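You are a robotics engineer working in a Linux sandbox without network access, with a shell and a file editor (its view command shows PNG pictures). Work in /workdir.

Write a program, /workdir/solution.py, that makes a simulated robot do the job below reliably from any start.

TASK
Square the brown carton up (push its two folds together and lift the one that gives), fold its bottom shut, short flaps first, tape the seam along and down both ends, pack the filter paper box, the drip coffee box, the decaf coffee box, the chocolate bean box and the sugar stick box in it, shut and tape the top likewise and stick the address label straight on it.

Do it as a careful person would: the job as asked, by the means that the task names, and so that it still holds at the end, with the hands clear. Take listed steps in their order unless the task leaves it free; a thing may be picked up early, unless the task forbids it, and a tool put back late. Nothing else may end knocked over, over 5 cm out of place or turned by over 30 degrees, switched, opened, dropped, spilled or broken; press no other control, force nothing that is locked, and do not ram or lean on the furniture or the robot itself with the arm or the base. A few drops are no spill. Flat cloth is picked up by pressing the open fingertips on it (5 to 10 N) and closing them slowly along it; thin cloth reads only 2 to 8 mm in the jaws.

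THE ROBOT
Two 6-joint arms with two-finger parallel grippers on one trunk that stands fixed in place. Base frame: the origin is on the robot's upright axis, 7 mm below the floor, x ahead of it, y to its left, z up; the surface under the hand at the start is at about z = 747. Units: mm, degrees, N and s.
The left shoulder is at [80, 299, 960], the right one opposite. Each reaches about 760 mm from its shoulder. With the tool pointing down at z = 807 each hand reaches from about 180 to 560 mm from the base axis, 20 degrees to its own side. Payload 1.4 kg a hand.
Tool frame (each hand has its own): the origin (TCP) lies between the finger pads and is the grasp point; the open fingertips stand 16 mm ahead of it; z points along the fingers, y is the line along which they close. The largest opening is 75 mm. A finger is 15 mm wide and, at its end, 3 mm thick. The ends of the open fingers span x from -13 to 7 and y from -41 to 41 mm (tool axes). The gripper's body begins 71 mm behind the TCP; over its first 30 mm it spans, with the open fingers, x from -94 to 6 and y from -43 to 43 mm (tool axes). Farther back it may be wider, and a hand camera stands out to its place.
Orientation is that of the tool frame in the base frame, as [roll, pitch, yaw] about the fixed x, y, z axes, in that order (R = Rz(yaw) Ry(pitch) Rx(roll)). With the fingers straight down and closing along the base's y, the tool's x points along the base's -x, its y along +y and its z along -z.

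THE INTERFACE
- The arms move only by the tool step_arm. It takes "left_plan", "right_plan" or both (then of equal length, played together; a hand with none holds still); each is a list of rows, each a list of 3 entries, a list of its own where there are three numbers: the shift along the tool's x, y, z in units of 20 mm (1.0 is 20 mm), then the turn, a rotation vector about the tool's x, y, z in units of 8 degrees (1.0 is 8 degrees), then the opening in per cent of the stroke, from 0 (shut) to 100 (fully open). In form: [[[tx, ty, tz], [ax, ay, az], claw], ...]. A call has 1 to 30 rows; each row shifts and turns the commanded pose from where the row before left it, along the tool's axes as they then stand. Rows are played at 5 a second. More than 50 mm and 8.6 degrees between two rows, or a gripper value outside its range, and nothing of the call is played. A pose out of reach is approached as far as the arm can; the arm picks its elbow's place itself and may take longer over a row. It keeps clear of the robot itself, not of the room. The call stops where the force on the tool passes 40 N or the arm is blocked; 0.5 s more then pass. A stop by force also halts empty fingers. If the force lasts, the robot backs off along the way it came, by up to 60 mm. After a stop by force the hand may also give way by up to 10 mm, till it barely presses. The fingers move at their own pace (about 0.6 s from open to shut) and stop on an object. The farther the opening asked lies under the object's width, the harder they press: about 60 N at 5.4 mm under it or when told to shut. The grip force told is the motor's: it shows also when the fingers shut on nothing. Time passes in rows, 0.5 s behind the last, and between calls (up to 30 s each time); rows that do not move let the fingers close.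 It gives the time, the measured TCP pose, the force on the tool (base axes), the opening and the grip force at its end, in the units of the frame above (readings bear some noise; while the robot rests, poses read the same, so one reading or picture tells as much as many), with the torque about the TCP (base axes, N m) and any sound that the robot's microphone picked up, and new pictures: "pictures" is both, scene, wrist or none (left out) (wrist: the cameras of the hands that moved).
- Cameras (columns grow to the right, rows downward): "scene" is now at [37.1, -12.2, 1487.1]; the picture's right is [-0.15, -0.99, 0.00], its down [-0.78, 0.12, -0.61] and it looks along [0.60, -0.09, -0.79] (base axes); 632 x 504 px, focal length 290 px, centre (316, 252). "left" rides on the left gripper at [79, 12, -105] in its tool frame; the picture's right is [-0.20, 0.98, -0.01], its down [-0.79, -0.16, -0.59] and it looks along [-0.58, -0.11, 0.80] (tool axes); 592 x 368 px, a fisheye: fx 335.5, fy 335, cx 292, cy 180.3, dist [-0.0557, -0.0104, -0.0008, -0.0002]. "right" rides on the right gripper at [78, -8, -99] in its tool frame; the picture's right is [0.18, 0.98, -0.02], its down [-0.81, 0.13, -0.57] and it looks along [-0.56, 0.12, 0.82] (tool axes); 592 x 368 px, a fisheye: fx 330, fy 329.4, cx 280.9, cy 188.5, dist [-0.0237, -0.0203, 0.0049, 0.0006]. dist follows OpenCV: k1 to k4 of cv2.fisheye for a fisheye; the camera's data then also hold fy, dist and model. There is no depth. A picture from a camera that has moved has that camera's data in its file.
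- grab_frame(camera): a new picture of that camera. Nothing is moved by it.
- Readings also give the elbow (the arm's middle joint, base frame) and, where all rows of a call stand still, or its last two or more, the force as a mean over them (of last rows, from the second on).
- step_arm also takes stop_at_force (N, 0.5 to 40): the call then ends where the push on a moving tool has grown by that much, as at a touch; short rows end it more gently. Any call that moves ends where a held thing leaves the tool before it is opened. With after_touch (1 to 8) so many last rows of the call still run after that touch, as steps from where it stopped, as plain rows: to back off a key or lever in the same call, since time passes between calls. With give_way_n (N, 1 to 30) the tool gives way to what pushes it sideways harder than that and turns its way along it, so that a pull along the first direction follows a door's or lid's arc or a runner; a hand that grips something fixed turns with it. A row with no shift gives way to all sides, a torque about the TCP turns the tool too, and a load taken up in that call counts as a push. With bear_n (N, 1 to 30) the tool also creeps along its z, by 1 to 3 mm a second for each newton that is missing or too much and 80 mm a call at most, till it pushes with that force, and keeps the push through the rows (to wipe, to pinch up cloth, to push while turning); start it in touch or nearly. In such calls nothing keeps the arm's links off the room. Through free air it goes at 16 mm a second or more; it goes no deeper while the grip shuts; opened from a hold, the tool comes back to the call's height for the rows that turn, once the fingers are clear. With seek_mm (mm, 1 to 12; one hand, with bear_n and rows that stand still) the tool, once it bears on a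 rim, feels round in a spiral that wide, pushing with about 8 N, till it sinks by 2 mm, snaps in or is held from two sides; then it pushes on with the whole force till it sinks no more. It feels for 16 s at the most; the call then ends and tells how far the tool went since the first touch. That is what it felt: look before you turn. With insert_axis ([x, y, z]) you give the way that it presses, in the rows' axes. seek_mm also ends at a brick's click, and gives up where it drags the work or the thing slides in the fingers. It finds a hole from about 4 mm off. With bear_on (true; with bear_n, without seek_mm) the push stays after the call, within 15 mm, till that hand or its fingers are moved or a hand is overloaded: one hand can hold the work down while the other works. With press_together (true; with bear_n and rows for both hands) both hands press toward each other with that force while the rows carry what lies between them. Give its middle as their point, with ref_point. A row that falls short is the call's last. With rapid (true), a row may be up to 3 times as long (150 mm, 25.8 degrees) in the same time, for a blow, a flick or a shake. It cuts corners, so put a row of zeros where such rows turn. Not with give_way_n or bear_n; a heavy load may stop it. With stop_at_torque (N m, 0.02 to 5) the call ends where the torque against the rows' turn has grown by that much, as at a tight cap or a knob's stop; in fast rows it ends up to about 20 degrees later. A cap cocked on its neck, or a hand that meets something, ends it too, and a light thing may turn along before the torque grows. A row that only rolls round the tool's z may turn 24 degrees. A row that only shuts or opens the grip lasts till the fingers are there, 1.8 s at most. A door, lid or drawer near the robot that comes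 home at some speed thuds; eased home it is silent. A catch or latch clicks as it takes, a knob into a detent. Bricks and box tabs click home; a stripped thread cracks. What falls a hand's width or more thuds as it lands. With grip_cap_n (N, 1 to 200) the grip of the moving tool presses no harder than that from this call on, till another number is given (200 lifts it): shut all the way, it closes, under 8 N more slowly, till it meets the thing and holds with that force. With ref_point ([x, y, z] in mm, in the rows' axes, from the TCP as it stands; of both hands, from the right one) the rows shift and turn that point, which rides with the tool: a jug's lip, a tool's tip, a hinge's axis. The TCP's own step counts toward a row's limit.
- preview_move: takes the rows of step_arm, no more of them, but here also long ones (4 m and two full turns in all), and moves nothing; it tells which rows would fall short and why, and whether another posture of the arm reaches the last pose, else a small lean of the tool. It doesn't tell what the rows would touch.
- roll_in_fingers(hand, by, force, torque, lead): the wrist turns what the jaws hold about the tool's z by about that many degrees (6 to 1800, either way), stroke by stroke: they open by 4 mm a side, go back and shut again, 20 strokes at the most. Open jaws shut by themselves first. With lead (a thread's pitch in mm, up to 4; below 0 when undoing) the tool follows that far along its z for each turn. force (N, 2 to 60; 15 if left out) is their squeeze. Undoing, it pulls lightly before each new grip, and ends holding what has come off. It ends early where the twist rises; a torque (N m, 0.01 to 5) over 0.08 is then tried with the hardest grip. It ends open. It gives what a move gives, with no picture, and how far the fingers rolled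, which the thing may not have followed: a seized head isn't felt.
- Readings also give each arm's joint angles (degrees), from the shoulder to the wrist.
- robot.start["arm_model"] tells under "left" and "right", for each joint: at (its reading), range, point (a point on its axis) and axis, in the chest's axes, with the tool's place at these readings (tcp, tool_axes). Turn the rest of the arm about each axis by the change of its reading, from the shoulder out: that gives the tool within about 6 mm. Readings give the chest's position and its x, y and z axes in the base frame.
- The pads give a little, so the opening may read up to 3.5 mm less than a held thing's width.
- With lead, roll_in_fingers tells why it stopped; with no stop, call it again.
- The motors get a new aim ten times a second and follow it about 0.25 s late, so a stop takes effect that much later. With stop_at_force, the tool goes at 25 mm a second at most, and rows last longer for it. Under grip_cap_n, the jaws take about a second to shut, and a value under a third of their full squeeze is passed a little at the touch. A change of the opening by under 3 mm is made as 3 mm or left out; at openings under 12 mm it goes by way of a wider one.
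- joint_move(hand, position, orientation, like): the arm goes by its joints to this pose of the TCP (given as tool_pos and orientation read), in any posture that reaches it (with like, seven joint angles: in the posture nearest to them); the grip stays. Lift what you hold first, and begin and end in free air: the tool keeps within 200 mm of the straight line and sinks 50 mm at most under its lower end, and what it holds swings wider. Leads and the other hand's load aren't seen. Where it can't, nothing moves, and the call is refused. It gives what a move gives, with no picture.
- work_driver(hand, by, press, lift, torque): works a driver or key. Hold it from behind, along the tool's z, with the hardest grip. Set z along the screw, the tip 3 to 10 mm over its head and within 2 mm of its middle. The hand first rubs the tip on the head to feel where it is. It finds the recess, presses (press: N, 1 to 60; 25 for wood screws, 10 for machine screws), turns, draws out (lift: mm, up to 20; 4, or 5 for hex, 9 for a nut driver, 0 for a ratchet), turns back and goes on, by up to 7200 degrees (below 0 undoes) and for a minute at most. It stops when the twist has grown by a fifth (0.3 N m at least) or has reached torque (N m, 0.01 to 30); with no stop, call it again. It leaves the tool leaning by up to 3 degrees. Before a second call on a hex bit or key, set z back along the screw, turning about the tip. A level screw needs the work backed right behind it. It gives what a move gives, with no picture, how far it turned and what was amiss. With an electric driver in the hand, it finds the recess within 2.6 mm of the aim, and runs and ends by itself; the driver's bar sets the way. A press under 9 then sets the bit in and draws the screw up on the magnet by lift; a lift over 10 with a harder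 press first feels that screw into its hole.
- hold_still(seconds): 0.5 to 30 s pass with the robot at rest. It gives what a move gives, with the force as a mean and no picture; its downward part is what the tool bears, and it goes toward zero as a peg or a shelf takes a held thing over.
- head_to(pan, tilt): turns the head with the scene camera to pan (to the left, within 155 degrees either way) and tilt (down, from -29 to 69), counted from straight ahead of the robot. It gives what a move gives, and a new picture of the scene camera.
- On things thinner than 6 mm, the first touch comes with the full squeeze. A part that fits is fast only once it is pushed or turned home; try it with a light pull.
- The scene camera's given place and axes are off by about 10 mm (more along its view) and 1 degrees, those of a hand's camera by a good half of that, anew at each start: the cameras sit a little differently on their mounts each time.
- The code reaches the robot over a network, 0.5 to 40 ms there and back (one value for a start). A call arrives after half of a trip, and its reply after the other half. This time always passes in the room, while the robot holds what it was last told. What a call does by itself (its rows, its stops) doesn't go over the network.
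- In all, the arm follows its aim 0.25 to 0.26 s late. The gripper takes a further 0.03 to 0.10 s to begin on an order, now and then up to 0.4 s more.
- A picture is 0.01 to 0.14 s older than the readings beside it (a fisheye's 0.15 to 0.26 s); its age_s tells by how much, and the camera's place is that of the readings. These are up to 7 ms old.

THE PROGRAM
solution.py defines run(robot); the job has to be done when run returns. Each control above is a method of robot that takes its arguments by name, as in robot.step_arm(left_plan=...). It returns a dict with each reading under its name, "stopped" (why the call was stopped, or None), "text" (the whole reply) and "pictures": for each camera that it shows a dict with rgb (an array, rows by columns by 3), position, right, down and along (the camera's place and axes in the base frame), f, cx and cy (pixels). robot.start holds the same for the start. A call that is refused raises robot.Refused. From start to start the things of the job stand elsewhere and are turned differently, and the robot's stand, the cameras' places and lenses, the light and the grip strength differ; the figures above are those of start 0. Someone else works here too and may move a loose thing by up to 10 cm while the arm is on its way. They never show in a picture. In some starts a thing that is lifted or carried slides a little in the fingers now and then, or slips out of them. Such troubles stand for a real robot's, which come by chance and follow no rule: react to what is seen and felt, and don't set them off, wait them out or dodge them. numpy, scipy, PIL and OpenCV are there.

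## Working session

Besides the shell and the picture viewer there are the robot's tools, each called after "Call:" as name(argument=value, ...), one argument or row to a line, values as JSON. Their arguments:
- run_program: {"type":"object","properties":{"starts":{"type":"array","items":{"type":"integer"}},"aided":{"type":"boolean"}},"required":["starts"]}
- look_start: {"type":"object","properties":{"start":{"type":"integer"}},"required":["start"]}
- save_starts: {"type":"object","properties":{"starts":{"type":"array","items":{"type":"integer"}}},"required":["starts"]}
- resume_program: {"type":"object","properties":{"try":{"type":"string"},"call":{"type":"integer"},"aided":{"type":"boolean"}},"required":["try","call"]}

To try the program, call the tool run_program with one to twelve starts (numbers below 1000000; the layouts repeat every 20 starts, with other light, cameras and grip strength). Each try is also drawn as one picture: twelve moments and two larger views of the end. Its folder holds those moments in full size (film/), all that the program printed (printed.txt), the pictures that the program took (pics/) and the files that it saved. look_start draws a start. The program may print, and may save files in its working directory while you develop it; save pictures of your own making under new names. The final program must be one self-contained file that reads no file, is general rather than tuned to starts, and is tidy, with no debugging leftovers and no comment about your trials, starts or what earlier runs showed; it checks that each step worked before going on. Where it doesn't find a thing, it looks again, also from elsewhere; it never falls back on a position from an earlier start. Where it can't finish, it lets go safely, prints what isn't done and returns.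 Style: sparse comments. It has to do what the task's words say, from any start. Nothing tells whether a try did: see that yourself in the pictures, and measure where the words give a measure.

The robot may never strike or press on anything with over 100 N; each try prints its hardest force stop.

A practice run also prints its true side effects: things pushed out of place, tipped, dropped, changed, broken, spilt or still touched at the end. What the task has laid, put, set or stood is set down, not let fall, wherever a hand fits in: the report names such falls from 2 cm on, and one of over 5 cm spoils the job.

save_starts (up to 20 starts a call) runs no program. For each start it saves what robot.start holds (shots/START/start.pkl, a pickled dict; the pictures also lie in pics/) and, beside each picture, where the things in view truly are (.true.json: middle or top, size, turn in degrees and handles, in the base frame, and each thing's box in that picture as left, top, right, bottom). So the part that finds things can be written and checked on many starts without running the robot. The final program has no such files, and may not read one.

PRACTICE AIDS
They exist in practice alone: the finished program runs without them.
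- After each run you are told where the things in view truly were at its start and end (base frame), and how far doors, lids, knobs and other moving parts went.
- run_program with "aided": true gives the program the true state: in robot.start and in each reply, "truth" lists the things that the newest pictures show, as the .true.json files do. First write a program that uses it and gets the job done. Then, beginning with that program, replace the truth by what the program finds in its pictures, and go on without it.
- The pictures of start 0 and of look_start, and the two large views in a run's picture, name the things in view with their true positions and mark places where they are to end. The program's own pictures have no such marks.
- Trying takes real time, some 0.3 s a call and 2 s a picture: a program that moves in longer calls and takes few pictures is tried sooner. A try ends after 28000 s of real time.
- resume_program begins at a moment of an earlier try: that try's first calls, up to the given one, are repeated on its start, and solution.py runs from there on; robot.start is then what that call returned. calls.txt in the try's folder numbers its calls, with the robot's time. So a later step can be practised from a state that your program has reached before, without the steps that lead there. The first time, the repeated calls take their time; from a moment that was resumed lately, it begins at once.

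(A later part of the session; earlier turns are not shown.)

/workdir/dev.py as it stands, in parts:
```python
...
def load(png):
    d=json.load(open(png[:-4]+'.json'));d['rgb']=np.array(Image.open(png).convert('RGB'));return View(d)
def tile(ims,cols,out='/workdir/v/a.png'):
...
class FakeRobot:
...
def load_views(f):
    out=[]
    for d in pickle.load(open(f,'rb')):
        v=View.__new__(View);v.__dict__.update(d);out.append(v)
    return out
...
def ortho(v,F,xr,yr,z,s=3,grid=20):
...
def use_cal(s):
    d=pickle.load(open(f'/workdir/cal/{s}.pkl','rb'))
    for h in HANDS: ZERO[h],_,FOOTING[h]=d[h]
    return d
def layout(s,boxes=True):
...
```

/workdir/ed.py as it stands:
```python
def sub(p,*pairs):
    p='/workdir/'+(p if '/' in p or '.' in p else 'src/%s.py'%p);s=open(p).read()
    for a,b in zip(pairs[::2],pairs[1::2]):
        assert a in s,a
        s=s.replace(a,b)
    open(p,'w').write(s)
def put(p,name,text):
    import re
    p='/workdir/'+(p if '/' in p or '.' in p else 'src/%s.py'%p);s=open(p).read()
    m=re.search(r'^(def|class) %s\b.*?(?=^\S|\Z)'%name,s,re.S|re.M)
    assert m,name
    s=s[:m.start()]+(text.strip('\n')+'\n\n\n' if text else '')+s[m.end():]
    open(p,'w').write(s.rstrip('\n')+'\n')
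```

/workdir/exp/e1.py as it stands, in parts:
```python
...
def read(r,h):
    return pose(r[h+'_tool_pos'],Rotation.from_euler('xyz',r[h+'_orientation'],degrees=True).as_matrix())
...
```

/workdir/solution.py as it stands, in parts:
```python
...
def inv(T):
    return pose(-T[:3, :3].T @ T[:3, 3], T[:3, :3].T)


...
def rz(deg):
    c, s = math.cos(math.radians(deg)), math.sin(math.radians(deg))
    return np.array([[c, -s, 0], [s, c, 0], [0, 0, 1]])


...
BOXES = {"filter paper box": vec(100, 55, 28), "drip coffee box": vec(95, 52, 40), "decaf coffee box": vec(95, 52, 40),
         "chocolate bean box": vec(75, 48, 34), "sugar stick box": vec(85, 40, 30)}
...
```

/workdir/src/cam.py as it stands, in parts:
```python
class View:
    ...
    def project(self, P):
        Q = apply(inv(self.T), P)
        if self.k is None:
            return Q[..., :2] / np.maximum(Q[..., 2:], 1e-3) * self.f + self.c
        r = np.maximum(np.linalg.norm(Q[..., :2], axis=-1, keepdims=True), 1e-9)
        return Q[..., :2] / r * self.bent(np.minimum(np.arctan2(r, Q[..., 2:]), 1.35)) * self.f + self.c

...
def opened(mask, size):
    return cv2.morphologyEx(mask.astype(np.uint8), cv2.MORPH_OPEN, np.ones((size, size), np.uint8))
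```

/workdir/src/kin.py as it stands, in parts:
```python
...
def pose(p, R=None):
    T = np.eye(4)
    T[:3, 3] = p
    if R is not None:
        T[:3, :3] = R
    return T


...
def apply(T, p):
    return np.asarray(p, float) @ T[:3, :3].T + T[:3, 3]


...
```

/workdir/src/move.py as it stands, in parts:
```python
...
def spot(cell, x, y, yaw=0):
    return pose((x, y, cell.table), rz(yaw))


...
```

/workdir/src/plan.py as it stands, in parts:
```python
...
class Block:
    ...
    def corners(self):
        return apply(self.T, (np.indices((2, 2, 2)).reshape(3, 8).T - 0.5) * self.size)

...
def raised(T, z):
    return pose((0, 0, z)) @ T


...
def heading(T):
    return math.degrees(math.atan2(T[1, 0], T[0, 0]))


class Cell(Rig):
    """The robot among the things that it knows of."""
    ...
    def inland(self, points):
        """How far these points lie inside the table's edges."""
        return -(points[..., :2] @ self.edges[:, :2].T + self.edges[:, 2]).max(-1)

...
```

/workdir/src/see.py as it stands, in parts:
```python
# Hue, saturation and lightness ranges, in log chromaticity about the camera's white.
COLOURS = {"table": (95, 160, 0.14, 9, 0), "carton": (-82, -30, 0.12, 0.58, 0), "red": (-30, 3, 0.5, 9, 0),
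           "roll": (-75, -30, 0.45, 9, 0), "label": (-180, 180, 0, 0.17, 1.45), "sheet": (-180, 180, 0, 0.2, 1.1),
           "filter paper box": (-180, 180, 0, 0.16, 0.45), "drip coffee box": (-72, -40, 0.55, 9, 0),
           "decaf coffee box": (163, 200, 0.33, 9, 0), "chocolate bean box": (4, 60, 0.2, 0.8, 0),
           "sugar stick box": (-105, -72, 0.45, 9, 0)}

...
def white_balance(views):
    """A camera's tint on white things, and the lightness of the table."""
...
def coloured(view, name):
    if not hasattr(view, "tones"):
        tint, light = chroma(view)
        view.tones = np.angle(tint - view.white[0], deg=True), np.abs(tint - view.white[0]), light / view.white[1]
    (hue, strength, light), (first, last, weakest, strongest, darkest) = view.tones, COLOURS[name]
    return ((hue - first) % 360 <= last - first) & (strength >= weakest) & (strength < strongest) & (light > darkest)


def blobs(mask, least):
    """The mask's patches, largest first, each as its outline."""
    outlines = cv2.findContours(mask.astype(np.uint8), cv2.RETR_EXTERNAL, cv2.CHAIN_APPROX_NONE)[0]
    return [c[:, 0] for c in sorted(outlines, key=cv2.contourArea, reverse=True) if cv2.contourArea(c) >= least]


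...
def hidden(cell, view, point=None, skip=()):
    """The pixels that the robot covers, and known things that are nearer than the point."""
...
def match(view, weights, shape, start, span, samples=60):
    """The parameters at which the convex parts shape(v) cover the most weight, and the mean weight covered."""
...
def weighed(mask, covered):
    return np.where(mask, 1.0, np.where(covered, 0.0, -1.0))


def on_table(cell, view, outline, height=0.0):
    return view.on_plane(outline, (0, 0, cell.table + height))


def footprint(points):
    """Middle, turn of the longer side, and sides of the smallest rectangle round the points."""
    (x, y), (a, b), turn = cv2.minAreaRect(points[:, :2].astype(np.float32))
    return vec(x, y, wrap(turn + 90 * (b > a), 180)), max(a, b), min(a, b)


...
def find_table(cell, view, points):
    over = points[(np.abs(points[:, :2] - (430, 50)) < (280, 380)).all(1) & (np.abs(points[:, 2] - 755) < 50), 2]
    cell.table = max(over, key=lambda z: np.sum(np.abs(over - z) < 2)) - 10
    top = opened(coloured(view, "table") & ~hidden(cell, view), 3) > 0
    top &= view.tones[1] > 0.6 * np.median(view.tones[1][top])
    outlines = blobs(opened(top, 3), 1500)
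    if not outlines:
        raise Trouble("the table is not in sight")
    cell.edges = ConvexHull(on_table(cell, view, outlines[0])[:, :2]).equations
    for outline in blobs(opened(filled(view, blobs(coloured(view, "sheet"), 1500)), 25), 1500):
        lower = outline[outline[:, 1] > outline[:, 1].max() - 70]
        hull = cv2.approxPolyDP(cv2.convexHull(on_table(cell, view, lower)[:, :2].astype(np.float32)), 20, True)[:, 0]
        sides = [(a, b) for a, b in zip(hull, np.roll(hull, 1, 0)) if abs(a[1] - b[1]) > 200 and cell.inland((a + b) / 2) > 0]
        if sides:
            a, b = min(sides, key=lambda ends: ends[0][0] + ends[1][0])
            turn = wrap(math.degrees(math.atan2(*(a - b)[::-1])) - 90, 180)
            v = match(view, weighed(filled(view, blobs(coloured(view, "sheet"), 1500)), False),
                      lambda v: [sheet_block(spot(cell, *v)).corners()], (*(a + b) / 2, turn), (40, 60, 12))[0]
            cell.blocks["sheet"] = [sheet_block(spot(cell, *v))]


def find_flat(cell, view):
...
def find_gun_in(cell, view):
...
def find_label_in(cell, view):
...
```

```bash
cd /workdir && cat src/plan.py && sed -n 1,60p src/calib.py
```

```text
NOTHING = np.zeros((0, 4))


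class Block:
    def __init__(self, T, size):
        self.T, self.size = T, np.asarray(size, float)

    def corners(self):
        return apply(self.T, (np.indices((2, 2, 2)).reshape(3, 8).T - 0.5) * self.size)

    def balls(self, step=35):
        grid = np.meshgrid(*[np.linspace(-s / 2, s / 2, 2 + int(s / step)) for s in self.size])
        return np.c_[apply(self.T, np.reshape(grid, (3, -1)).T), np.zeros(grid[0].size)]


class Solids:
    """Blocks and balls to keep clear of."""

    def __init__(self, blocks, balls=NOTHING):
        self.blocks, self.balls = list(blocks), balls
        self.axes = np.hstack([np.zeros((3, 0))] + [b.T[:3, :3] for b in blocks])
        self.middle = np.ravel([b.T[:3, 3] @ b.T[:3, :3] for b in blocks])
        self.half = np.ravel([b.size / 2 for b in blocks])

    def gaps(self, balls):
        near = np.full(len(balls), 1e3)
        if self.blocks:
            d = (np.abs(balls[:, :3] @ self.axes - self.middle) - self.half).reshape(len(balls), -1, 3)
            near = (np.sqrt((np.maximum(d, 0) ** 2).sum(2)) + np.minimum(d.max(2), 0)).min(1)
        if len(self.balls):
            near = np.minimum(near, (cdist(balls[:, :3], self.balls[:, :3]) - self.balls[:, 3]).min(1))
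        return near - balls[:, 3]

    def room(self, balls):
        return self.gaps(balls).min()


FINGER = np.array([[5, -14, 2], [-2, -14, 2], [5, -5, 2.5], [-9, -5, 2.5], [4, 5, 3], [-19, 5, 3], [3, 20, 4],
                   [-14, 20, 4], [-32, 20, 4], [0, 38, 7], [-25, 38, 7], [-50, 40, 7], [-6, 58, 13], [-30, 58, 13],
                   [-58, 58, 13], [-85, 61, 12]], float)
PALM = np.array([[x, y, -79, 11] for x in (-4, -44, -84) for y in (-33, 0, 33)]
                + [[-44, 0, -z, 31] for z in (105, 135, 166)]
                + [[-83, 0, -100, 14], [15, 0, -122, 9], [50, 0, -122, 9], [87, 0, -114, 24]], float)
TRUNK = [Block(pose((-60, 0, 880)), (430, 820, 32)), Block(pose((-20, 0, 1200)), (80, 80, 700))]


def moved(T, balls):
    return np.column_stack([apply(T, balls[:, :3]), balls[:, 3]])


def hand_balls(width):
    """Balls that fill a hand, from the fingertips back."""
    x, h, r = np.repeat(FINGER, 2, axis=0).T
    return np.vstack([np.c_[x, np.resize([1, -1], len(x)) * (width / 2 + r), -h, r], PALM])


def arm_balls(hand, q, tool_balls, whole=False):
    shoulder, elbow, wrist, knuckle, T = chain(hand, q)
    plane = rz(-side(hand) * q[0])
    motor = knuckle + 0.15 * (wrist - knuckle) - np.outer((52, 76), plane @ ry(q[1] + q[2] + q[3])[:, 0])
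    fore = wrist + np.outer((0, 0.2, 0.4, 0.6, 0.8), elbow - 60 * plane @ ry(q[1] + q[2])[:, 0] - wrist)
    upper = elbow + np.outer((0, 0.25, 0.5, 0.72, 0.94, 1.15), shoulder - elbow)
    links = np.column_stack([np.vstack([motor, fore, upper]), (34, 34, 38, 35, 35, 44, 48, 50, 44, 44, 46, 46, 46)])
    return np.vstack([moved(T, tool_balls), links if whole else links[:-3]])


def ease(hand, T, tool_balls, solids):
    """How far (mm) a pose is from the joints' limits, from the solids and from the arm's own root."""
    q, margin = solve_arm(hand, T)
    if margin < 0:
        return margin - 100
    balls = arm_balls(hand, q, tool_balls, whole=True)
    return min(3 * margin, solids.room(balls[:-3]), Solids([], balls[-6:]).room(balls[:len(tool_balls)]))


def search(score, low, high, enough=np.inf, samples=300, seeds=()):
    """The best score within the bounds, and where: random samples, then hill climbing from the best."""
    dice = np.random.default_rng(0)
    low, high = np.array(low, float), np.array(high, float)
    starts = [np.array(s, float) for s in seeds] + list(dice.uniform(low, high, (samples, len(low))))
    found = []
    for best, v in sorted(((score(v), v) for v in starts), key=lambda o: -o[0])[:4]:
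        for step in 0.15 * np.geomspace(1, 0.05, 40 * len(low)):
            if best >= enough:
                return best, v
            u = np.clip(v + dice.normal(0, step * (high - low)) * (dice.random(len(low)) < 0.6), low, high)
            value = score(u)
            if value > best:
                best, v = value, u
        found.append((best, v))
    return max(found, key=lambda o: o[0])


def route(hand, a, b, tool_balls, solids, margin=25):
    """Joint-space way from a to b that keeps clear; near its ends it may be as tight as they are."""
    ends = [(chain(hand, q)[-1], solids.room(arm_balls(hand, q, tool_balls)) - 2) for q in (a, b)]
    weights = vec(1.3, 1.3, 1, 0.8, 0.7, 0.6)

    def free(p, q):
        n = 2 + int(np.abs((q - p) * weights).max() / 2.5)
        for s in sorted(np.linspace(0, 1, n), key=lambda s: abs(s - 0.5)):
            T = chain(hand, p + s * (q - p))[-1]
            need = min([margin] + [c + 0.15 * np.dot(gap(T, E), (1, 2)) for E, c in ends])
            balls = arm_balls(hand, p + s * (q - p), tool_balls, whole=True)
            if solids.room(balls[:-3]) < need or Solids([], balls[-6:]).room(balls[:len(tool_balls)]) < 0:
                return False
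        return True

    if free(a, b):
        return [b]
    dice = np.random.default_rng(0)
    low, high = np.maximum(LIMITS[:, 0], (-70, -45, 30, -80, 0, -118)) + 4, LIMITS[:, 1] - 4
    trees = [[[a]], [[b]]]
    for attempt in range(900):
        grown, other = trees[attempt % 2], trees[1 - attempt % 2]
        stem = grown[dice.integers(len(grown)) if attempt > 20 else 0]
        q = stem[-1] + dice.choice((0.3, 1, 1)) * (dice.uniform(0, 0.5) * (other[0][0] - stem[-1])
                                                   + dice.normal((0, -6, -4, 0, 0, 0), 12))
        if dice.random() < 0.35:
            q = solve_arm(hand, raised(chain(hand, stem[-1])[-1] @ nudge(dice.normal(0, 6, 6)), dice.uniform(10, 150)))[0]
        q = np.clip(q, low, high)
        if not free(stem[-1], q):
            continue
        grown.append(stem + [q])
        for twig in sorted(other, key=lambda t: np.linalg.norm((t[-1] - q) * weights))[:2]:
            if free(q, twig[-1]):
                way = (grown[-1] + twig[::-1])[::-1 if attempt % 2 else 1]
                short, i = [], 0
                while i < len(way) - 1:
                    i = next(j for j in range(len(way) - 1, i, -1) if j == i + 1 or free(way[i], way[j]))
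                    short.append(way[i])
                return short
    if margin > 5:
        return route(hand, a, b, tool_balls, solids, margin / 2.3)
    raise Trouble("the %s arm finds no free way" % hand)


def tip(p, R):
    """The tool pose that has the fingertips at p."""
    return pose(p, R) @ pose((0, 0, -16))


def raised(T, z):
    return pose((0, 0, z)) @ T


def slant(bearing, tilt, spin):
    """Tool axes: fingers down, the camera turned by spin from the robot's side, then tipped toward a bearing."""
    return rz(bearing) @ ry(-tilt) @ rz(spin - bearing) @ DOWN


def heading(T):
    return math.degrees(math.atan2(T[1, 0], T[0, 0]))


class Cell(Rig):
    """The robot among the things that it knows of."""

    def __init__(self, robot):
        super().__init__(robot)
        self.table, self.edges = None, None
        self.blocks = {"trunk": TRUNK}
        self.held = {h: NOTHING for h in HANDS}

    def solids(self, *skip, beside=None):
        blocks = [b for name, group in self.blocks.items() if name not in skip for b in group]
        if beside is None:
            return Solids(blocks)
        other = HANDS[1 - HANDS.index(beside)]
        balls = arm_balls(other, solve_arm(other, self.at(other))[0], self.tool_balls(other), whole=True)
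        return Solids(blocks, balls + (0, 0, 0, 12))

    def inland(self, points):
        """How far these points lie inside the table's edges."""
        return -(points[..., :2] @ self.edges[:, :2].T + self.edges[:, 2]).max(-1)

    def tool_balls(self, hand, width=0):
        return np.vstack([hand_balls(max(self.opening(hand), width)), self.held[hand]])

    def hold(self, hand, balls=NOTHING, weight=0.0, middle=(0, 0, 0)):
        self.held[hand], self.arms[hand].load = balls, (weight, np.array(middle, float))

    def travel(self, hand, T, width=None, speed=200, **kw):
        self.arms[hand].motor_angles(T)
        way = route(hand, solve_arm(hand, self.aim(hand))[0], solve_arm(hand, T)[0], self.tool_balls(hand, width or 0),
                    self.solids(beside=hand))
        return self.move({hand: [Goal(chain(hand, q)[-1], width) for q in way]}, joints=True, speed=speed, **kw)

    def rest(self, *hands):
        for h in hands or HANDS:
            T = chain(h, vec(*PARK))[-1]
            if gap(T, self.aim(h))[0] > 15:
                self.travel(h, T)


SURVEY = [(-6, 10, 98, 74, 62, -47), (3, -15, 111, 70, 89, -76), (10, 38, 70, 80, 88, -90), (38, 30, 84, 60, 115, -40),
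          (30, 4, 125, 23, 68, -38), (29, 24, 98, 36, 112, 16), (43, 42, 57, 72, 101, 66), (44, 32, 82, 47, 98, 94),
          (18, 10, 92, 66, 66, 60), (13, -5, 108, 68, 105, 73), (12, -4, 130, 24, 95, 2)]
PARK = (-50, -5, 105, 72, 90, 0)
FINGERTIPS = np.array([[4.6, -39.1, 16], [4.6, 39.3, 16]])


def find_fingertips(views, mount):
    """Pixels of the two open fingertips: what stays the same in all of a hand's pictures."""
    stack = np.sort([cv2.GaussianBlur(v.rgb, (0, 0), 0.6) for v in views], 0).astype(np.float32)
    change = (stack[-4:].mean(0) - stack[:4].mean(0)).sum(2)
    change = cv2.resize(change, None, fx=4, fy=4, interpolation=cv2.INTER_CUBIC)
    eye = copy.copy(views[0])
    eye.T = mount
    found = []
    for point in FINGERTIPS:
        end, root = (eye.project([point, point + (0, 0, -30)]) + 0.5) * 4 - 0.5
        way = unit(end - root)
        x0, y0 = np.maximum(end - 240, 0).astype(int)
        patch = change[y0:y0 + 480, x0:x0 + 480]
        grid = np.dstack(np.indices(patch.shape)[::-1]) + (x0, y0)
        near = np.linalg.norm(grid - root, axis=2) < 120
        still = np.percentile(patch[near], 5)
        beyond = np.median(patch[np.linalg.norm(grid - end - 140 * way, axis=2) < 85])
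        labels = cv2.connectedComponents(opened(patch < still + 0.22 * (beyond - still), 7))[1]
        inside = labels[near & (labels > 0)]
        if not len(inside):
            return None
        finger = grid[labels == np.bincount(inside).argmax()]
        rough = finger[finger @ way > (finger @ way).max() - 8].mean(0)
        if np.linalg.norm(rough - end) > 160:
            return None
        line = rough + np.outer(np.arange(-12, 28), way)
        end = line[2 + np.convolve(change[tuple(line.round().astype(int).T[::-1])], (1, 1, 0, -1, -1), "valid").argmax()]
        found.append((end + 0.5) / 4 - 0.5)
    return np.array(found)


def feature_tracks(views):
    sift = cv2.SIFT_create(1500, contrastThreshold=0.015)
    masks = {"scene": None}
    for h in HANDS:
        stack = np.array([cv2.GaussianBlur(v.rgb, (0, 0), 2) for v in views if v.camera == h], np.float32)
        change = stack.std(0).max(2)
        masks[h] = cv2.erode((change > 0.4 * np.median(change)).astype(np.uint8), np.ones((9, 9), np.uint8))
    found = []
    for v in views:
        points, marks = sift.detectAndCompute(cv2.cvtColor(v.rgb, cv2.COLOR_RGB2GRAY), masks[v.camera])
        rays = v.rays(np.array([p.pt for p in points]) - 0.25) @ v.T[:3, :3]
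        found.append((rays, np.sqrt(marks / marks.sum(1, keepdims=True))))
    parent = {}

    def root(a):
        while parent.setdefault(a, a) != a:
            a = parent[a]
        return a

    for i, (rays_i, marks_i) in enumerate(found):
```

```bash
cd /workdir && cat > dbg.py <<'E'
exec(open('/workdir/dev.py').read())
s=int(sys.argv[1])
d=use_cal(s);V=load_views(f'cal/{s}_fitted.pkl');t=layout(s)
c=Cell(FakeRobot(s));v=V[-1];v.white=white_balance(V[-3:]);print(v.white)
find_table(c,v,d['points']);print(c.table,t.table,len(c.edges))
m=coloured(v,'red')
for o in blobs(opened(m,2),12): 
    f=footprint(on_table(c,v,o,48));print(f[0].round(),round(f[1]),round(f[2]),round(c.inland(f[0])))
print(t.gun_home[:3,3],heading(t.gun_home))
im=v.rgb.copy()
cols={'red':(255,0,0),'carton':(160,110,40),'label':(255,255,255),'table':(0,0,200),'decaf coffee box':(0,255,255),'drip coffee box':(255,140,0),'sugar stick box':(255,255,0),'chocolate bean box':(255,100,200)}
o=np.zeros_like(im)
for n,k in cols.items(): o[coloured(v,n)]=k
o[hidden(c,v)]//=3
tile([im,o],2)
E
python3 dbg.py 8
```

```text
(np.complex64(0.07269764-0.18266296j), np.float32(93.47394))
737.9327308952938 734.0 23
[ 501. -223.   90.] 68 67 232
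[ 370. -209.  -16.] 136 21 100
[ 465. -218.  763.] -16.0
```

View /workdir/v/a.png

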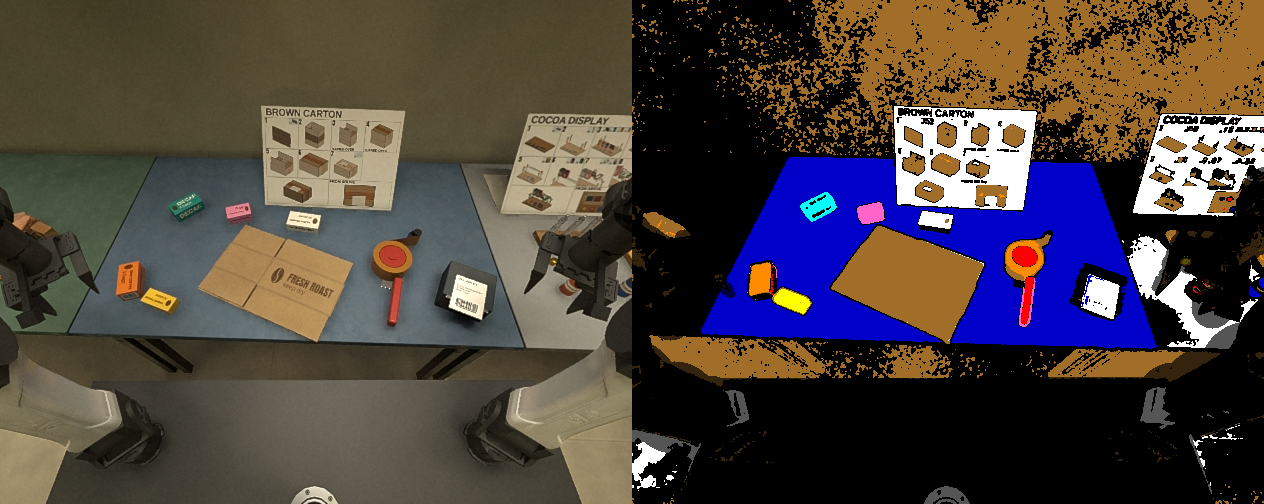

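```bash
cd /workdir && cat >> dbg.py <<'E'
print(find_gun_in(c,v))
print(find_label_in(c,v))
print(find_flat(c,v),t.flat)
E
python3 dbg.py 8 | tail -22
```

```text
(np.complex64(0.07269764-0.18266296j), np.float32(93.47394))
737.9327308952938 734.0 23
[ 501. -223.   90.] 68 67 232
[ 370. -209.  -16.] 136 21 100
[ 465. -218.  763.] -16.0
gun [ 468.42 -221.23  -17.28] 0.45
gun [ 427.61 -214.14  158.45] -0.26
None
label [ 365.19 -385.35  -25.61] 0.96
[[   0.9     0.43    0.    365.19]
 [  -0.43    0.9     0.   -385.35]
 [   0.      0.      1.    812.93]
 [   0.      0.      0.      1.  ]]
flat [495.77 169.3  -25.01] 0.88
[[  0.91   0.42   0.   495.77]
 [ -0.42   0.91   0.   169.3 ]
 [  0.     0.     1.   737.93]
 [  0.     0.     0.     1.  ]] [[  0.91   0.42   0.   497.33]
 [ -0.42   0.91   0.   174.19]
 [  0.     0.     1.   734.  ]
 [  0.     0.     0.     1.  ]]
```

```bash
cd /workdir && cat > dbg2.py <<'E'
exec(open('/workdir/dev.py').read())
# fit gun model dims over several starts
D=[]
for s in range(0,20,1):
    d=use_cal(s);V=load_views(f'cal/{s}_fitted.pkl');t=layout(s)
    c=Cell(FakeRobot(s));v=V[-1];v.white=white_balance(V[-3:]);find_table(c,v,d['points'])
    m=coloured(v,'red');F=[footprint(on_table(c,v,o,h)) for h in (56,) for o in blobs(opened(m,2),12)]
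    F=[f for f in F if np.linalg.norm(f[0][:2]-t.gun_home[:2,3])<130]
    print(s,round(c.table-t.table,1),[(apply(inv(t.gun_home),(*f[0][:2],0))[:2].round().tolist(),round(f[1]),round(f[2])) for f in F])
    D.append(ortho(v,pose((*t.gun_home[:2,3],c.table),t.gun_home[:3,:3]),(-180,180),(-90,90),50,s=1.6))
tile(D[:12],3)
E
python3 dbg2.py
```

```text
0 4.0 [([29.0, 10.0], 68, 64), ([-93.0, -2.0], 120, 28)]
1 3.1 [([31.0, 7.0], 71, 70)]
2 5.1 [([28.0, 6.0], 66, 62), ([-103.0, -11.0], 135, 25)]
3 3.1 [([28.0, 3.0], 66, 61), ([-101.0, -17.0], 134, 21)]
4 3.1 []
5 4.2 []
6 3.9 [([30.0, 8.0], 68, 68), ([-97.0, -11.0], 129, 22)]
7 4.9 [([29.0, 5.0], 66, 62), ([-104.0, -24.0], 135, 24)]
8 3.9 [([30.0, 6.0], 68, 66), ([-98.0, -17.0], 134, 21)]
9 6.0 [([-102.0, -13.0], 135, 26), ([28.0, 8.0], 63, 62)]
10 3.1 [([31.0, 12.0], 68, 67), ([-97.0, -6.0], 121, 24)]
11 5.5 [([29.0, 9.0], 66, 65), ([-100.0, -5.0], 132, 28)]
12 3.6 [([22.0, 11.0], 70, 51), ([57.0, -3.0], 53, 16)]
13 3.5 [([29.0, 9.0], 69, 62), ([-99.0, -5.0], 129, 31)]
14 3.4 [([-101.0, -5.0], 135, 29), ([28.0, 10.0], 61, 54)]
15 4.6 [([30.0, 12.0], 71, 69), ([-45.0, 4.0], 24, 8)]
16 2.0 [([27.0, 3.0], 67, 62), ([-101.0, -14.0], 134, 22)]
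17 4.8 [([31.0, 11.0], 70, 65), ([-96.0, -3.0], 126, 32)]
18 4.7 [([32.0, 11.0], 70, 67), ([-93.0, -0.0], 125, 32)]
19 4.2 [([29.0, 12.0], 69, 65), ([-96.0, -1.0], 116, 35)]
```

View /workdir/v/a.png

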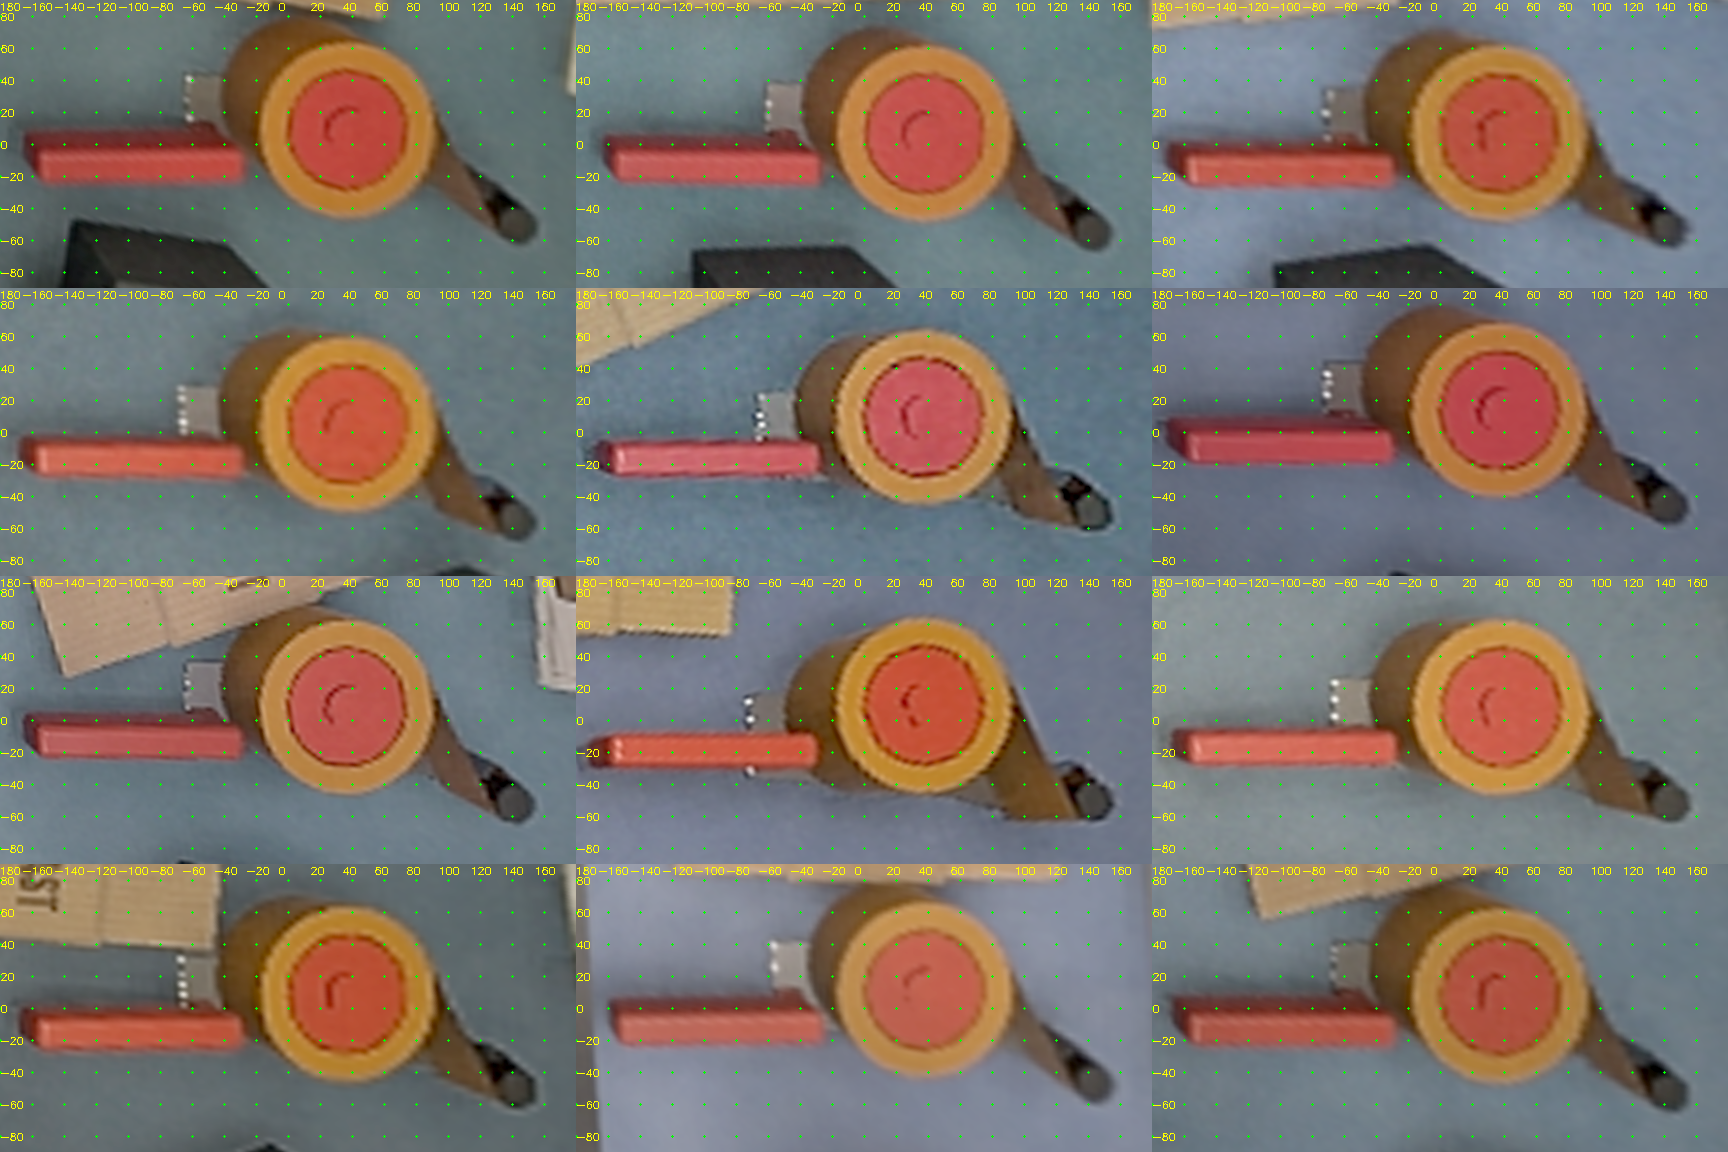

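Call:
save_starts(
  starts=[100,101,102,103,104,105,106,107,108,109,110,111,112,113,114,115,116,117,118,119],
)

```text
shots/100: start.pkl, pics/000_scene.true.json, pics/000_right.true.json, pics/000_left.true.json
shots/101: start.pkl, pics/000_scene.true.json, pics/000_right.true.json, pics/000_left.true.json
shots/102: start.pkl, pics/000_scene.true.json, pics/000_right.true.json, pics/000_left.true.json
shots/103: start.pkl, pics/000_scene.true.json, pics/000_right.true.json, pics/000_left.true.json
shots/104: start.pkl, pics/000_scene.true.json, pics/000_right.true.json, pics/000_left.true.json
shots/105: start.pkl, pics/000_scene.true.json, pics/000_right.true.json, pics/000_left.true.json
shots/106: start.pkl, pics/000_scene.true.json, pics/000_right.true.json, pics/000_left.true.json
shots/107: start.pkl, pics/000_scene.true.json, pics/000_right.true.json, pics/000_left.true.json
shots/108: start.pkl, pics/000_scene.true.json, pics/000_right.true.json, pics/000_left.true.json
shots/109: start.pkl, pics/000_scene.true.json, pics/000_right.true.json, pics/000_left.true.json
shots/110: start.pkl, pics/000_scene.true.json, pics/000_right.true.json, pics/000_left.true.json
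shots/111: start.pkl, pics/000_scene.true.json, pics/000_right.true.json, pics/000_left.true.json
shots/112: start.pkl, pics/000_scene.true.json, pics/000_right.true.json, pics/000_left.true.json
shots/113: start.pkl, pics/000_scene.true.json, pics/000_right.true.json, pics/000_left.true.json
shots/114: start.pkl, pics/000_scene.true.json, pics/000_right.true.json, pics/000_left.true.json
shots/115: start.pkl, pics/000_scene.true.json, pics/000_right.true.json, pics/000_left.true.json
shots/116: start.pkl, pics/000_scene.true.json, pics/000_right.true.json, pics/000_left.true.json
shots/117: start.pkl, pics/000_scene.true.json, pics/000_right.true.json, pics/000_left.true.json
shots/118: start.pkl, pics/000_scene.true.json, pics/000_right.true.json, pics/000_left.true.json
shots/119: start.pkl, pics/000_scene.true.json, pics/000_right.true.json, pics/000_left.true.json
```

Call:
save_starts(
  starts=[120,121,122,123,124,125,126,127,128,129,130,131,132,133,134,135,136,137,138,139],
)

```text
shots/120: start.pkl, pics/000_scene.true.json, pics/000_right.true.json, pics/000_left.true.json
shots/121: start.pkl, pics/000_scene.true.json, pics/000_right.true.json, pics/000_left.true.json
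shots/122: start.pkl, pics/000_scene.true.json, pics/000_right.true.json, pics/000_left.true.json
shots/123: start.pkl, pics/000_scene.true.json, pics/000_right.true.json, pics/000_left.true.json
shots/124: start.pkl, pics/000_scene.true.json, pics/000_right.true.json, pics/000_left.true.json
shots/125: start.pkl, pics/000_scene.true.json, pics/000_right.true.json, pics/000_left.true.json
shots/126: start.pkl, pics/000_scene.true.json, pics/000_right.true.json, pics/000_left.true.json
shots/127: start.pkl, pics/000_scene.true.json, pics/000_right.true.json, pics/000_left.true.json
shots/128: start.pkl, pics/000_scene.true.json, pics/000_right.true.json, pics/000_left.true.json
shots/129: start.pkl, pics/000_scene.true.json, pics/000_right.true.json, pics/000_left.true.json
shots/130: start.pkl, pics/000_scene.true.json, pics/000_right.true.json, pics/000_left.true.json
shots/131: start.pkl, pics/000_scene.true.json, pics/000_right.true.json, pics/000_left.true.json
shots/132: start.pkl, pics/000_scene.true.json, pics/000_right.true.json, pics/000_left.true.json
shots/133: start.pkl, pics/000_scene.true.json, pics/000_right.true.json, pics/000_left.true.json
shots/134: start.pkl, pics/000_scene.true.json, pics/000_right.true.json, pics/000_left.true.json
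shots/135: start.pkl, pics/000_scene.true.json, pics/000_right.true.json, pics/000_left.true.json
shots/136: start.pkl, pics/000_scene.true.json, pics/000_right.true.json, pics/000_left.true.json
shots/137: start.pkl, pics/000_scene.true.json, pics/000_right.true.json, pics/000_left.true.json
shots/138: start.pkl, pics/000_scene.true.json, pics/000_right.true.json, pics/000_left.true.json
shots/139: start.pkl, pics/000_scene.true.json, pics/000_right.true.json, pics/000_left.true.json
```

```bash
cd /workdir && cat > cst.py <<'E'
exec(open('/workdir/dev.py').read())
R={}
for s in list(range(20))+list(range(100,140)):
    v=load(f'shots/{s}/pics/000_scene.png');K={t['name']:t for t in json.load(open(f'shots/{s}/pics/000_scene.true.json'))['things']}
    v.white=white_balance([v]);coloured(v,'red');hue,st,li=v.tones;tint=st*np.exp(1j*np.radians(hue))
    offs=[]
    for n in BOXES:
        if n in K:
            t=K[n];p=v.project(Block(pose(t['centre'],rz(t['yaw'])),t['size']).corners());b=[x for k,x in t.items() if 'box' in k][0]
            offs.append(np.array(b)-np.r_[p.min(0),p.max(0)])
    o=np.median(np.reshape(offs,(-1,2)),0)
    def add(n,P):
        uv=(v.project(P)+o).round().astype(int).reshape(-1,2);uv=uv[((uv>0)&(uv<(631,503))).all(1)]
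        if len(uv)<5:return
        z=tint[uv[:,1],uv[:,0]];l=li[uv[:,1],uv[:,0]]
        m=np.median(z.real)+1j*np.median(z.imag)
        R.setdefault(n,[]).append((np.angle(m,deg=True),abs(m),np.median(l),s))
    g=np.dstack([*np.meshgrid(np.linspace(-1,1,9),np.linspace(-1,1,9)),np.zeros((9,9))])
    for n,t in K.items():
        if 'centre' not in t: continue
        T=pose(t['centre'],rz(t['yaw']))
        if n in BOXES: add(n[:5],apply(T,g*np.array(t['size'])*0.42+(0,0,t['size'][2]/2)))
        if n=='red tape gun': add('hub',apply(T,g*18+(31,12,27)));add('roll',apply(T,RING*47+(31,12,25)));add('table',apply(T,g*15+(-90,-60,-29)))
        if n=='address label': add('label',apply(T,g*30))
    if 'brown carton inside' in K: add('carton',g*70+K['brown carton inside']['top'])
    R.setdefault('white',[]).append((100*v.white[0].real,v.white[0].imag,v.white[1],s))
for n,r in R.items():
    r=np.array(r)
    if n in('decaf','table'): r[:,0]%=360
    keep=(r[:,1]>0.2)|(n in('filte','label','white','table','carton'))
    r=r[keep];q=(0,4,15,50,85,96,100)
    print(n,len(r),'hue',np.percentile(r[:,0],q).round(),'sat',np.percentile(r[:,1],q),'li',np.percentile(r[:,2],q).round(1))
pickle.dump(R,open('/tmp/R.pkl','wb'))
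E
python3 cst.py
```

```text
Traceback (most recent call last):
  File "/workdir/cst.py", line 21, in <module>
    T=pose(t['centre'],rz(t['yaw']))
                          ~^^^^^^^
KeyError: 'yaw'
```

```bash
cd /workdir && sed -i "s/if 'centre' not in t: continue/if 'centre' not in t or 'yaw' not in t: continue/" cst.py && python3 cst.py
```

```text
Traceback (most recent call last):
  File "/workdir/cst.py", line 9, in <module>
    t=K[n];p=v.project(Block(pose(t['centre'],rz(t['yaw'])),t['size']).corners());b=[x for k,x in t.items() if 'box' in k][0]
                                                                                    ~~~~~~~~~~~~~~~~~~~~~~~~~~~~~~~~~~~~~~^^^
IndexError: list index out of range
```

```bash
cd /workdir && python3 -c "
import json
for t in json.load(open('shots/100/pics/000_scene.true.json'))['things']: print(str(t)[:260])"
```

```text
{'name': 'brown carton', 'centre': [436.0, 54.0, 745.0], 'size': [220.0, 101.0, 4.0], 'yaw': -94.0, 'tilt': 0, 'foot_top_z': [743.0, 746.0]}
{'name': 'filter paper box', 'centre': [618.0, 102.0, 757.0], 'size': [100.0, 55.0, 28.0], 'yaw': 123.0, 'tilt': 0, 'foot_top_z': [743.0, 771.0], 'box': [233, 185, 274, 217]}
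{'name': 'brown carton inside', 'top': [392.0, 57.0, 821.0], 'size': [208.0, 138.0], 'yaw': -94.0}
{'name': 'drip coffee box', 'centre': [556.0, 224.0, 763.0], 'size': [95.0, 52.0, 40.0], 'yaw': -10.0, 'tilt': 0, 'foot_top_z': [743.0, 783.0], 'box': [192, 202, 223, 240]}
{'name': 'decaf coffee box', 'centre': [620.0, 367.0, 763.0], 'size': [95.0, 52.0, 40.0], 'yaw': 90.0, 'tilt': 0, 'foot_top_z': [743.0, 783.0], 'box': [159, 193, 178, 202]}
{'name': 'chocolate bean box', 'centre': [439.0, 298.0, 760.0], 'size': [75.0, 48.0, 34.0], 'yaw': 178.0, 'tilt': 0, 'foot_top_z': [743.0, 777.0], 'box': [163, 245, 190, 278]}
{'name': 'sugar stick box', 'centre': [324.0, 360.0, 758.0], 'size': [85.0, 40.0, 30.0], 'yaw': 8.0, 'tilt': 0, 'foot_top_z': [743.0, 773.0], 'box': [133, 287, 157, 328]}
{'name': 'address label', 'centre': [374.0, -428.0, 818.0], 'size': [76.0, 100.0, 0.0], 'yaw': -94.0, 'tilt': 0, 'foot_top_z': [817.0, 819.0], 'box': [453, 235, 484, 263]}
{'name': 'brown carton back bottom flap', 'centre': [338.0, -90.0, 754.0], 'handles': [[306.0, -124.0, 754.0]], 'moves': 'turns', 'axis': [-0.06, -1.0, 0.0], 'pivot': [377.0, -92.0, 754.0], 'now': 0.0, 'shut_open': [90.0, 0.0], 'box': [290, 267, 379, 300]}
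{'name': 'brown carton front bottom flap', 'centre': [348.0, 60.0, 745.0], 'handles': [[320.0, 97.0, 745.0]], 'moves': 'turns', 'axis': [0.06, 1.0, 0.0], 'pivot': [386.0, 57.0, 745.0], 'now': 0.0, 'shut_open': [90.0, 0.0], 'box': [228, 272, 317, 304]}
{'name': 'brown carton back wall', 'centre': [427.0, -95.0, 754.0], 'moves': 'turns', 'axis': [-1.0, 0.06, 0.0], 'pivot': [420.0, -205.0, 752.0], 'now': 178.0, 'shut_open': [90.0, 0.0], 'box': [293, 233, 376, 270]}
{'name': 'brown carton left bottom flap', 'centre': [354.0, 95.0, 751.0], 'handles': [[323.0, 72.0, 752.0]], 'moves': 'turns', 'axis': [-0.06, -1.0, 0.03], 'pivot': [392.0, 92.0, 751.0], 'now': 0.0, 'shut_open': [90.0, 0.0], 'box': [228, 270, 288, 302]}
{'name': 'brown carton left wall', 'centre': [439.0, 89.0, 751.0], 'moves': 'turns', 'axis': [-1.0, 0.06, 0.0], 'pivot': [434.0, 14.0, 752.0], 'now': 2.0, 'shut_open': [90.0, 0.0], 'box': [229, 239, 286, 274]}
{'name': 'brown carton back top flap', 'centre': [516.0, -101.0, 754.0], 'handles': [[545.0, -103.0, 754.0]], 'moves': 'turns', 'axis': [0.06, 1.0, 0.0], 'pivot': [478.0, -99.0, 754.0], 'now': 0.0, 'shut_open': [90.0, 0.0], 'box': [293, 211, 369, 237]}
{'name': 'brown carton left top flap', 'centre': [523.0, 84.0, 751.0], 'handles': [[553.0, 82.0, 751.0]], 'moves': 'turns', 'axis': [0.06, 1.0, -0.03], 'pivot': [485.0, 86.0, 751.0], 'now': 0.0, 'shut_open': [90.0, 0.0], 'box': [234, 216, 280, 241]}
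{'name': 'brown carton front top flap', 'centre': [525.0, 49.0, 745.0], 'handles': [[555.0, 47.0, 745.0]], 'moves': 'turns', 'axis': [-0.06, -1.0, 0.0], 'pivot': [487.0, 51.0, 745.0], 'now': 0.0, 'shut_open': [90.0, 0.0]}
```

```bash
cd /workdir && sed -i "s/        if n in K:/        if n in K and 'box' in K[n]:/; s/if 'brown carton inside' in K: add('carton',g\*70+K\['brown carton inside'\]\['top'\])/if 'brown carton' in K: add('carton',g*70+K['brown carton']['centre'])/" cst.py && python3 cst.py
```

```text
filte 60 hue [-153. -134.  -76.  -26.  137.  158.  165.] sat [0.   0.01 0.01 0.02 0.05 0.09 0.18] li [0.3 0.5 1.  2.  2.4 2.6 2.8]
drip  56 hue [-70. -66. -65. -57. -51. -44. -38.] sat [0.27 0.74 0.82 0.99 1.23 1.35 1.49] li [0.7 0.9 1.  1.2 1.4 1.5 1.5]
decaf 54 hue [168. 173. 174. 179. 184. 187. 192.] sat [0.26 0.32 0.56 0.68 0.75 0.87 0.93] li [0.8 0.8 0.9 1.  1.2 1.2 1.3]
choco 57 hue [ 8. 11. 17. 25. 30. 32. 36.] sat [0.3  0.36 0.4  0.46 0.51 0.55 0.56] li [0.7 1.  1.5 1.6 1.9 2.  2.2]
sugar 59 hue [-86. -84. -83. -81. -78. -77. -76.] sat [0.5  0.72 0.83 0.96 1.1  1.18 1.4 ] li [0.9 1.2 1.3 1.5 1.7 1.8 2. ]
label 60 hue [-161.  -86.  -79.  -61.  116.  140.  157.] sat [0.   0.01 0.02 0.05 0.14 0.17 0.2 ] li [0.3 0.3 0.4 1.3 2.4 2.9 3. ]
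carton 43 hue [-68. -66. -62. -55. -48. -45. -44.] sat [0.23 0.23 0.27 0.31 0.37 0.41 0.44] li [0.9 1.  1.1 1.2 1.4 1.6 1.6]
white 60 hue [-4. -3. -0.  6. 12. 13. 14.] sat [-0.24 -0.19 -0.18 -0.11 -0.06 -0.03 -0.02] li [ 62.9  69.9  75.1  86.6 101.5 110.  113.4]
hub 24 hue [-31. -26. -17.  -8.   3.   9.  13.] sat [0.45 0.81 0.9  1.02 1.09 1.16 1.19] li [0.9 0.9 1.  1.1 1.2 1.2 1.2]
roll 24 hue [-70. -66. -64. -60. -49. -41.  -7.] sat [0.41 0.43 0.55 0.73 0.8  1.01 1.03] li [0.9 0.9 1.  1.1 1.2 1.3 1.4]
table 31 hue [  4.  11.  61. 122. 134. 144. 150.] sat [0.12 0.17 0.23 0.28 0.41 0.63 0.85] li [0.7 0.8 0.9 1.1 1.2 1.2 1.3]
```

```bash
cd /workdir && python3 - <<'E'
from ed import *
sub('src/see.py','"red": (-30, 3, 0.5, 9, 0)','"red": (-33, 24, 0.45, 9, 0)','< 2)) - 10','< 2)) - 13','(-72, -40, 0.55, 9, 0)','(-73, -34, 0.55, 9, 0)','(-105, -72, 0.45','(-105, -73, 0.45','(4, 60, 0.2, 0.8, 0)','(0, 60, 0.2, 0.8, 0)')
E
cat > dbg2.py <<'E'
exec(open('/workdir/dev.py').read())
for s in range(0,20,1):
    d=use_cal(s);V=load_views(f'cal/{s}_fitted.pkl');t=layout(s)
    c=Cell(FakeRobot(s));v=V[-1];v.white=white_balance(V[-3:]);find_table(c,v,d['points'])
    m=coloured(v,'red')
    def sh(p):
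        G=raised(spot(c,*p[:2],heading(t.gun_home)),29)
        return [Block(G @ pose((p[2],p[3],p[4])), p[5:8]).corners(), apply(G, p[8] * RING + (31, 12, 27))]
    p,q=match(v,weighed(m,False),sh,(*t.gun_home[:2,3],-90,-18,0,130,20,30,36),(8,8,5,5,8,5,5,10,4))
    print(s,(p-np.r_[t.gun_home[:2,3],np.zeros(7)]).round(1),round(q,2))
E
python3 dbg2.py
```

```text
0 [  3.8  -1.  -89.4 -17.1   2.  128.6  21.1  25.6  35.3] 0.85
1 [  4.9  -3.4 -88.6 -16.4  -1.9 129.   17.9  27.7  36.4] 0.86
2 [  3.2  -4.5 -87.7 -16.1   1.4 129.4  17.5  26.9  34. ] 0.81
3 [  3.2  -6.  -87.9 -16.1  -2.1 129.3  17.7  28.5  33.5] 0.81
4 [  2.9  -2.4 -86.  -16.3   2.9 129.2  19.5  27.7  37.1] 0.82
5 [  3.8   2.1 -86.  -16.8   1.  131.   18.2  24.   36.8] 0.84
6 [  2.3  -3.1 -86.9 -15.8  -0.4 128.3  17.9  24.9  35.7] 0.86
7 [  2.   -3.8 -89.7 -14.6   0.4 126.6  20.6  27.   34. ] 0.82
8 [  3.5  -4.5 -88.2 -16.5  -0.2 129.5  18.9  27.   34.9] 0.83
9 [  3.2  -2.4 -88.4 -16.9   1.  128.5  18.8  27.7  32.8] 0.8
10 [  4.7   0.7 -89.3 -19.6  -1.5 126.1  17.4  23.8  35.2] 0.83
11 [  4.1  -2.4 -88.4 -16.1   0.6 128.6  18.   25.2  34.3] 0.82
12 [  4.5  -3.4 -85.8 -15.9   1.9 129.5  17.5  24.8  36.3] 0.82
13 [  4.4  -1.8 -89.8 -16.9  -0.7 127.1  17.3  26.7  35.7] 0.84
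14 [  4.3   0.  -87.7 -16.4  -0.2 127.3  18.4  29.8  31.1] 0.8
15 [  4.5   1.  -87.2 -17.7  -1.  128.6  18.   25.   36.4] 0.84
16 [  2.   -6.3 -88.1 -15.7   2.5 128.2  17.9  28.   34.3] 0.82
17 [  4.5   0.  -89.2 -18.3  -0.8 126.8  18.7  26.4  35.7] 0.86
18 [  4.8  -0.1 -90.8 -18.1  -1.4 128.8  16.8  27.3  35.8] 0.87
19 [  4.1  -0.2 -91.9 -17.6  -0.4 127.9  20.2  26.8  35. ] 0.84
```

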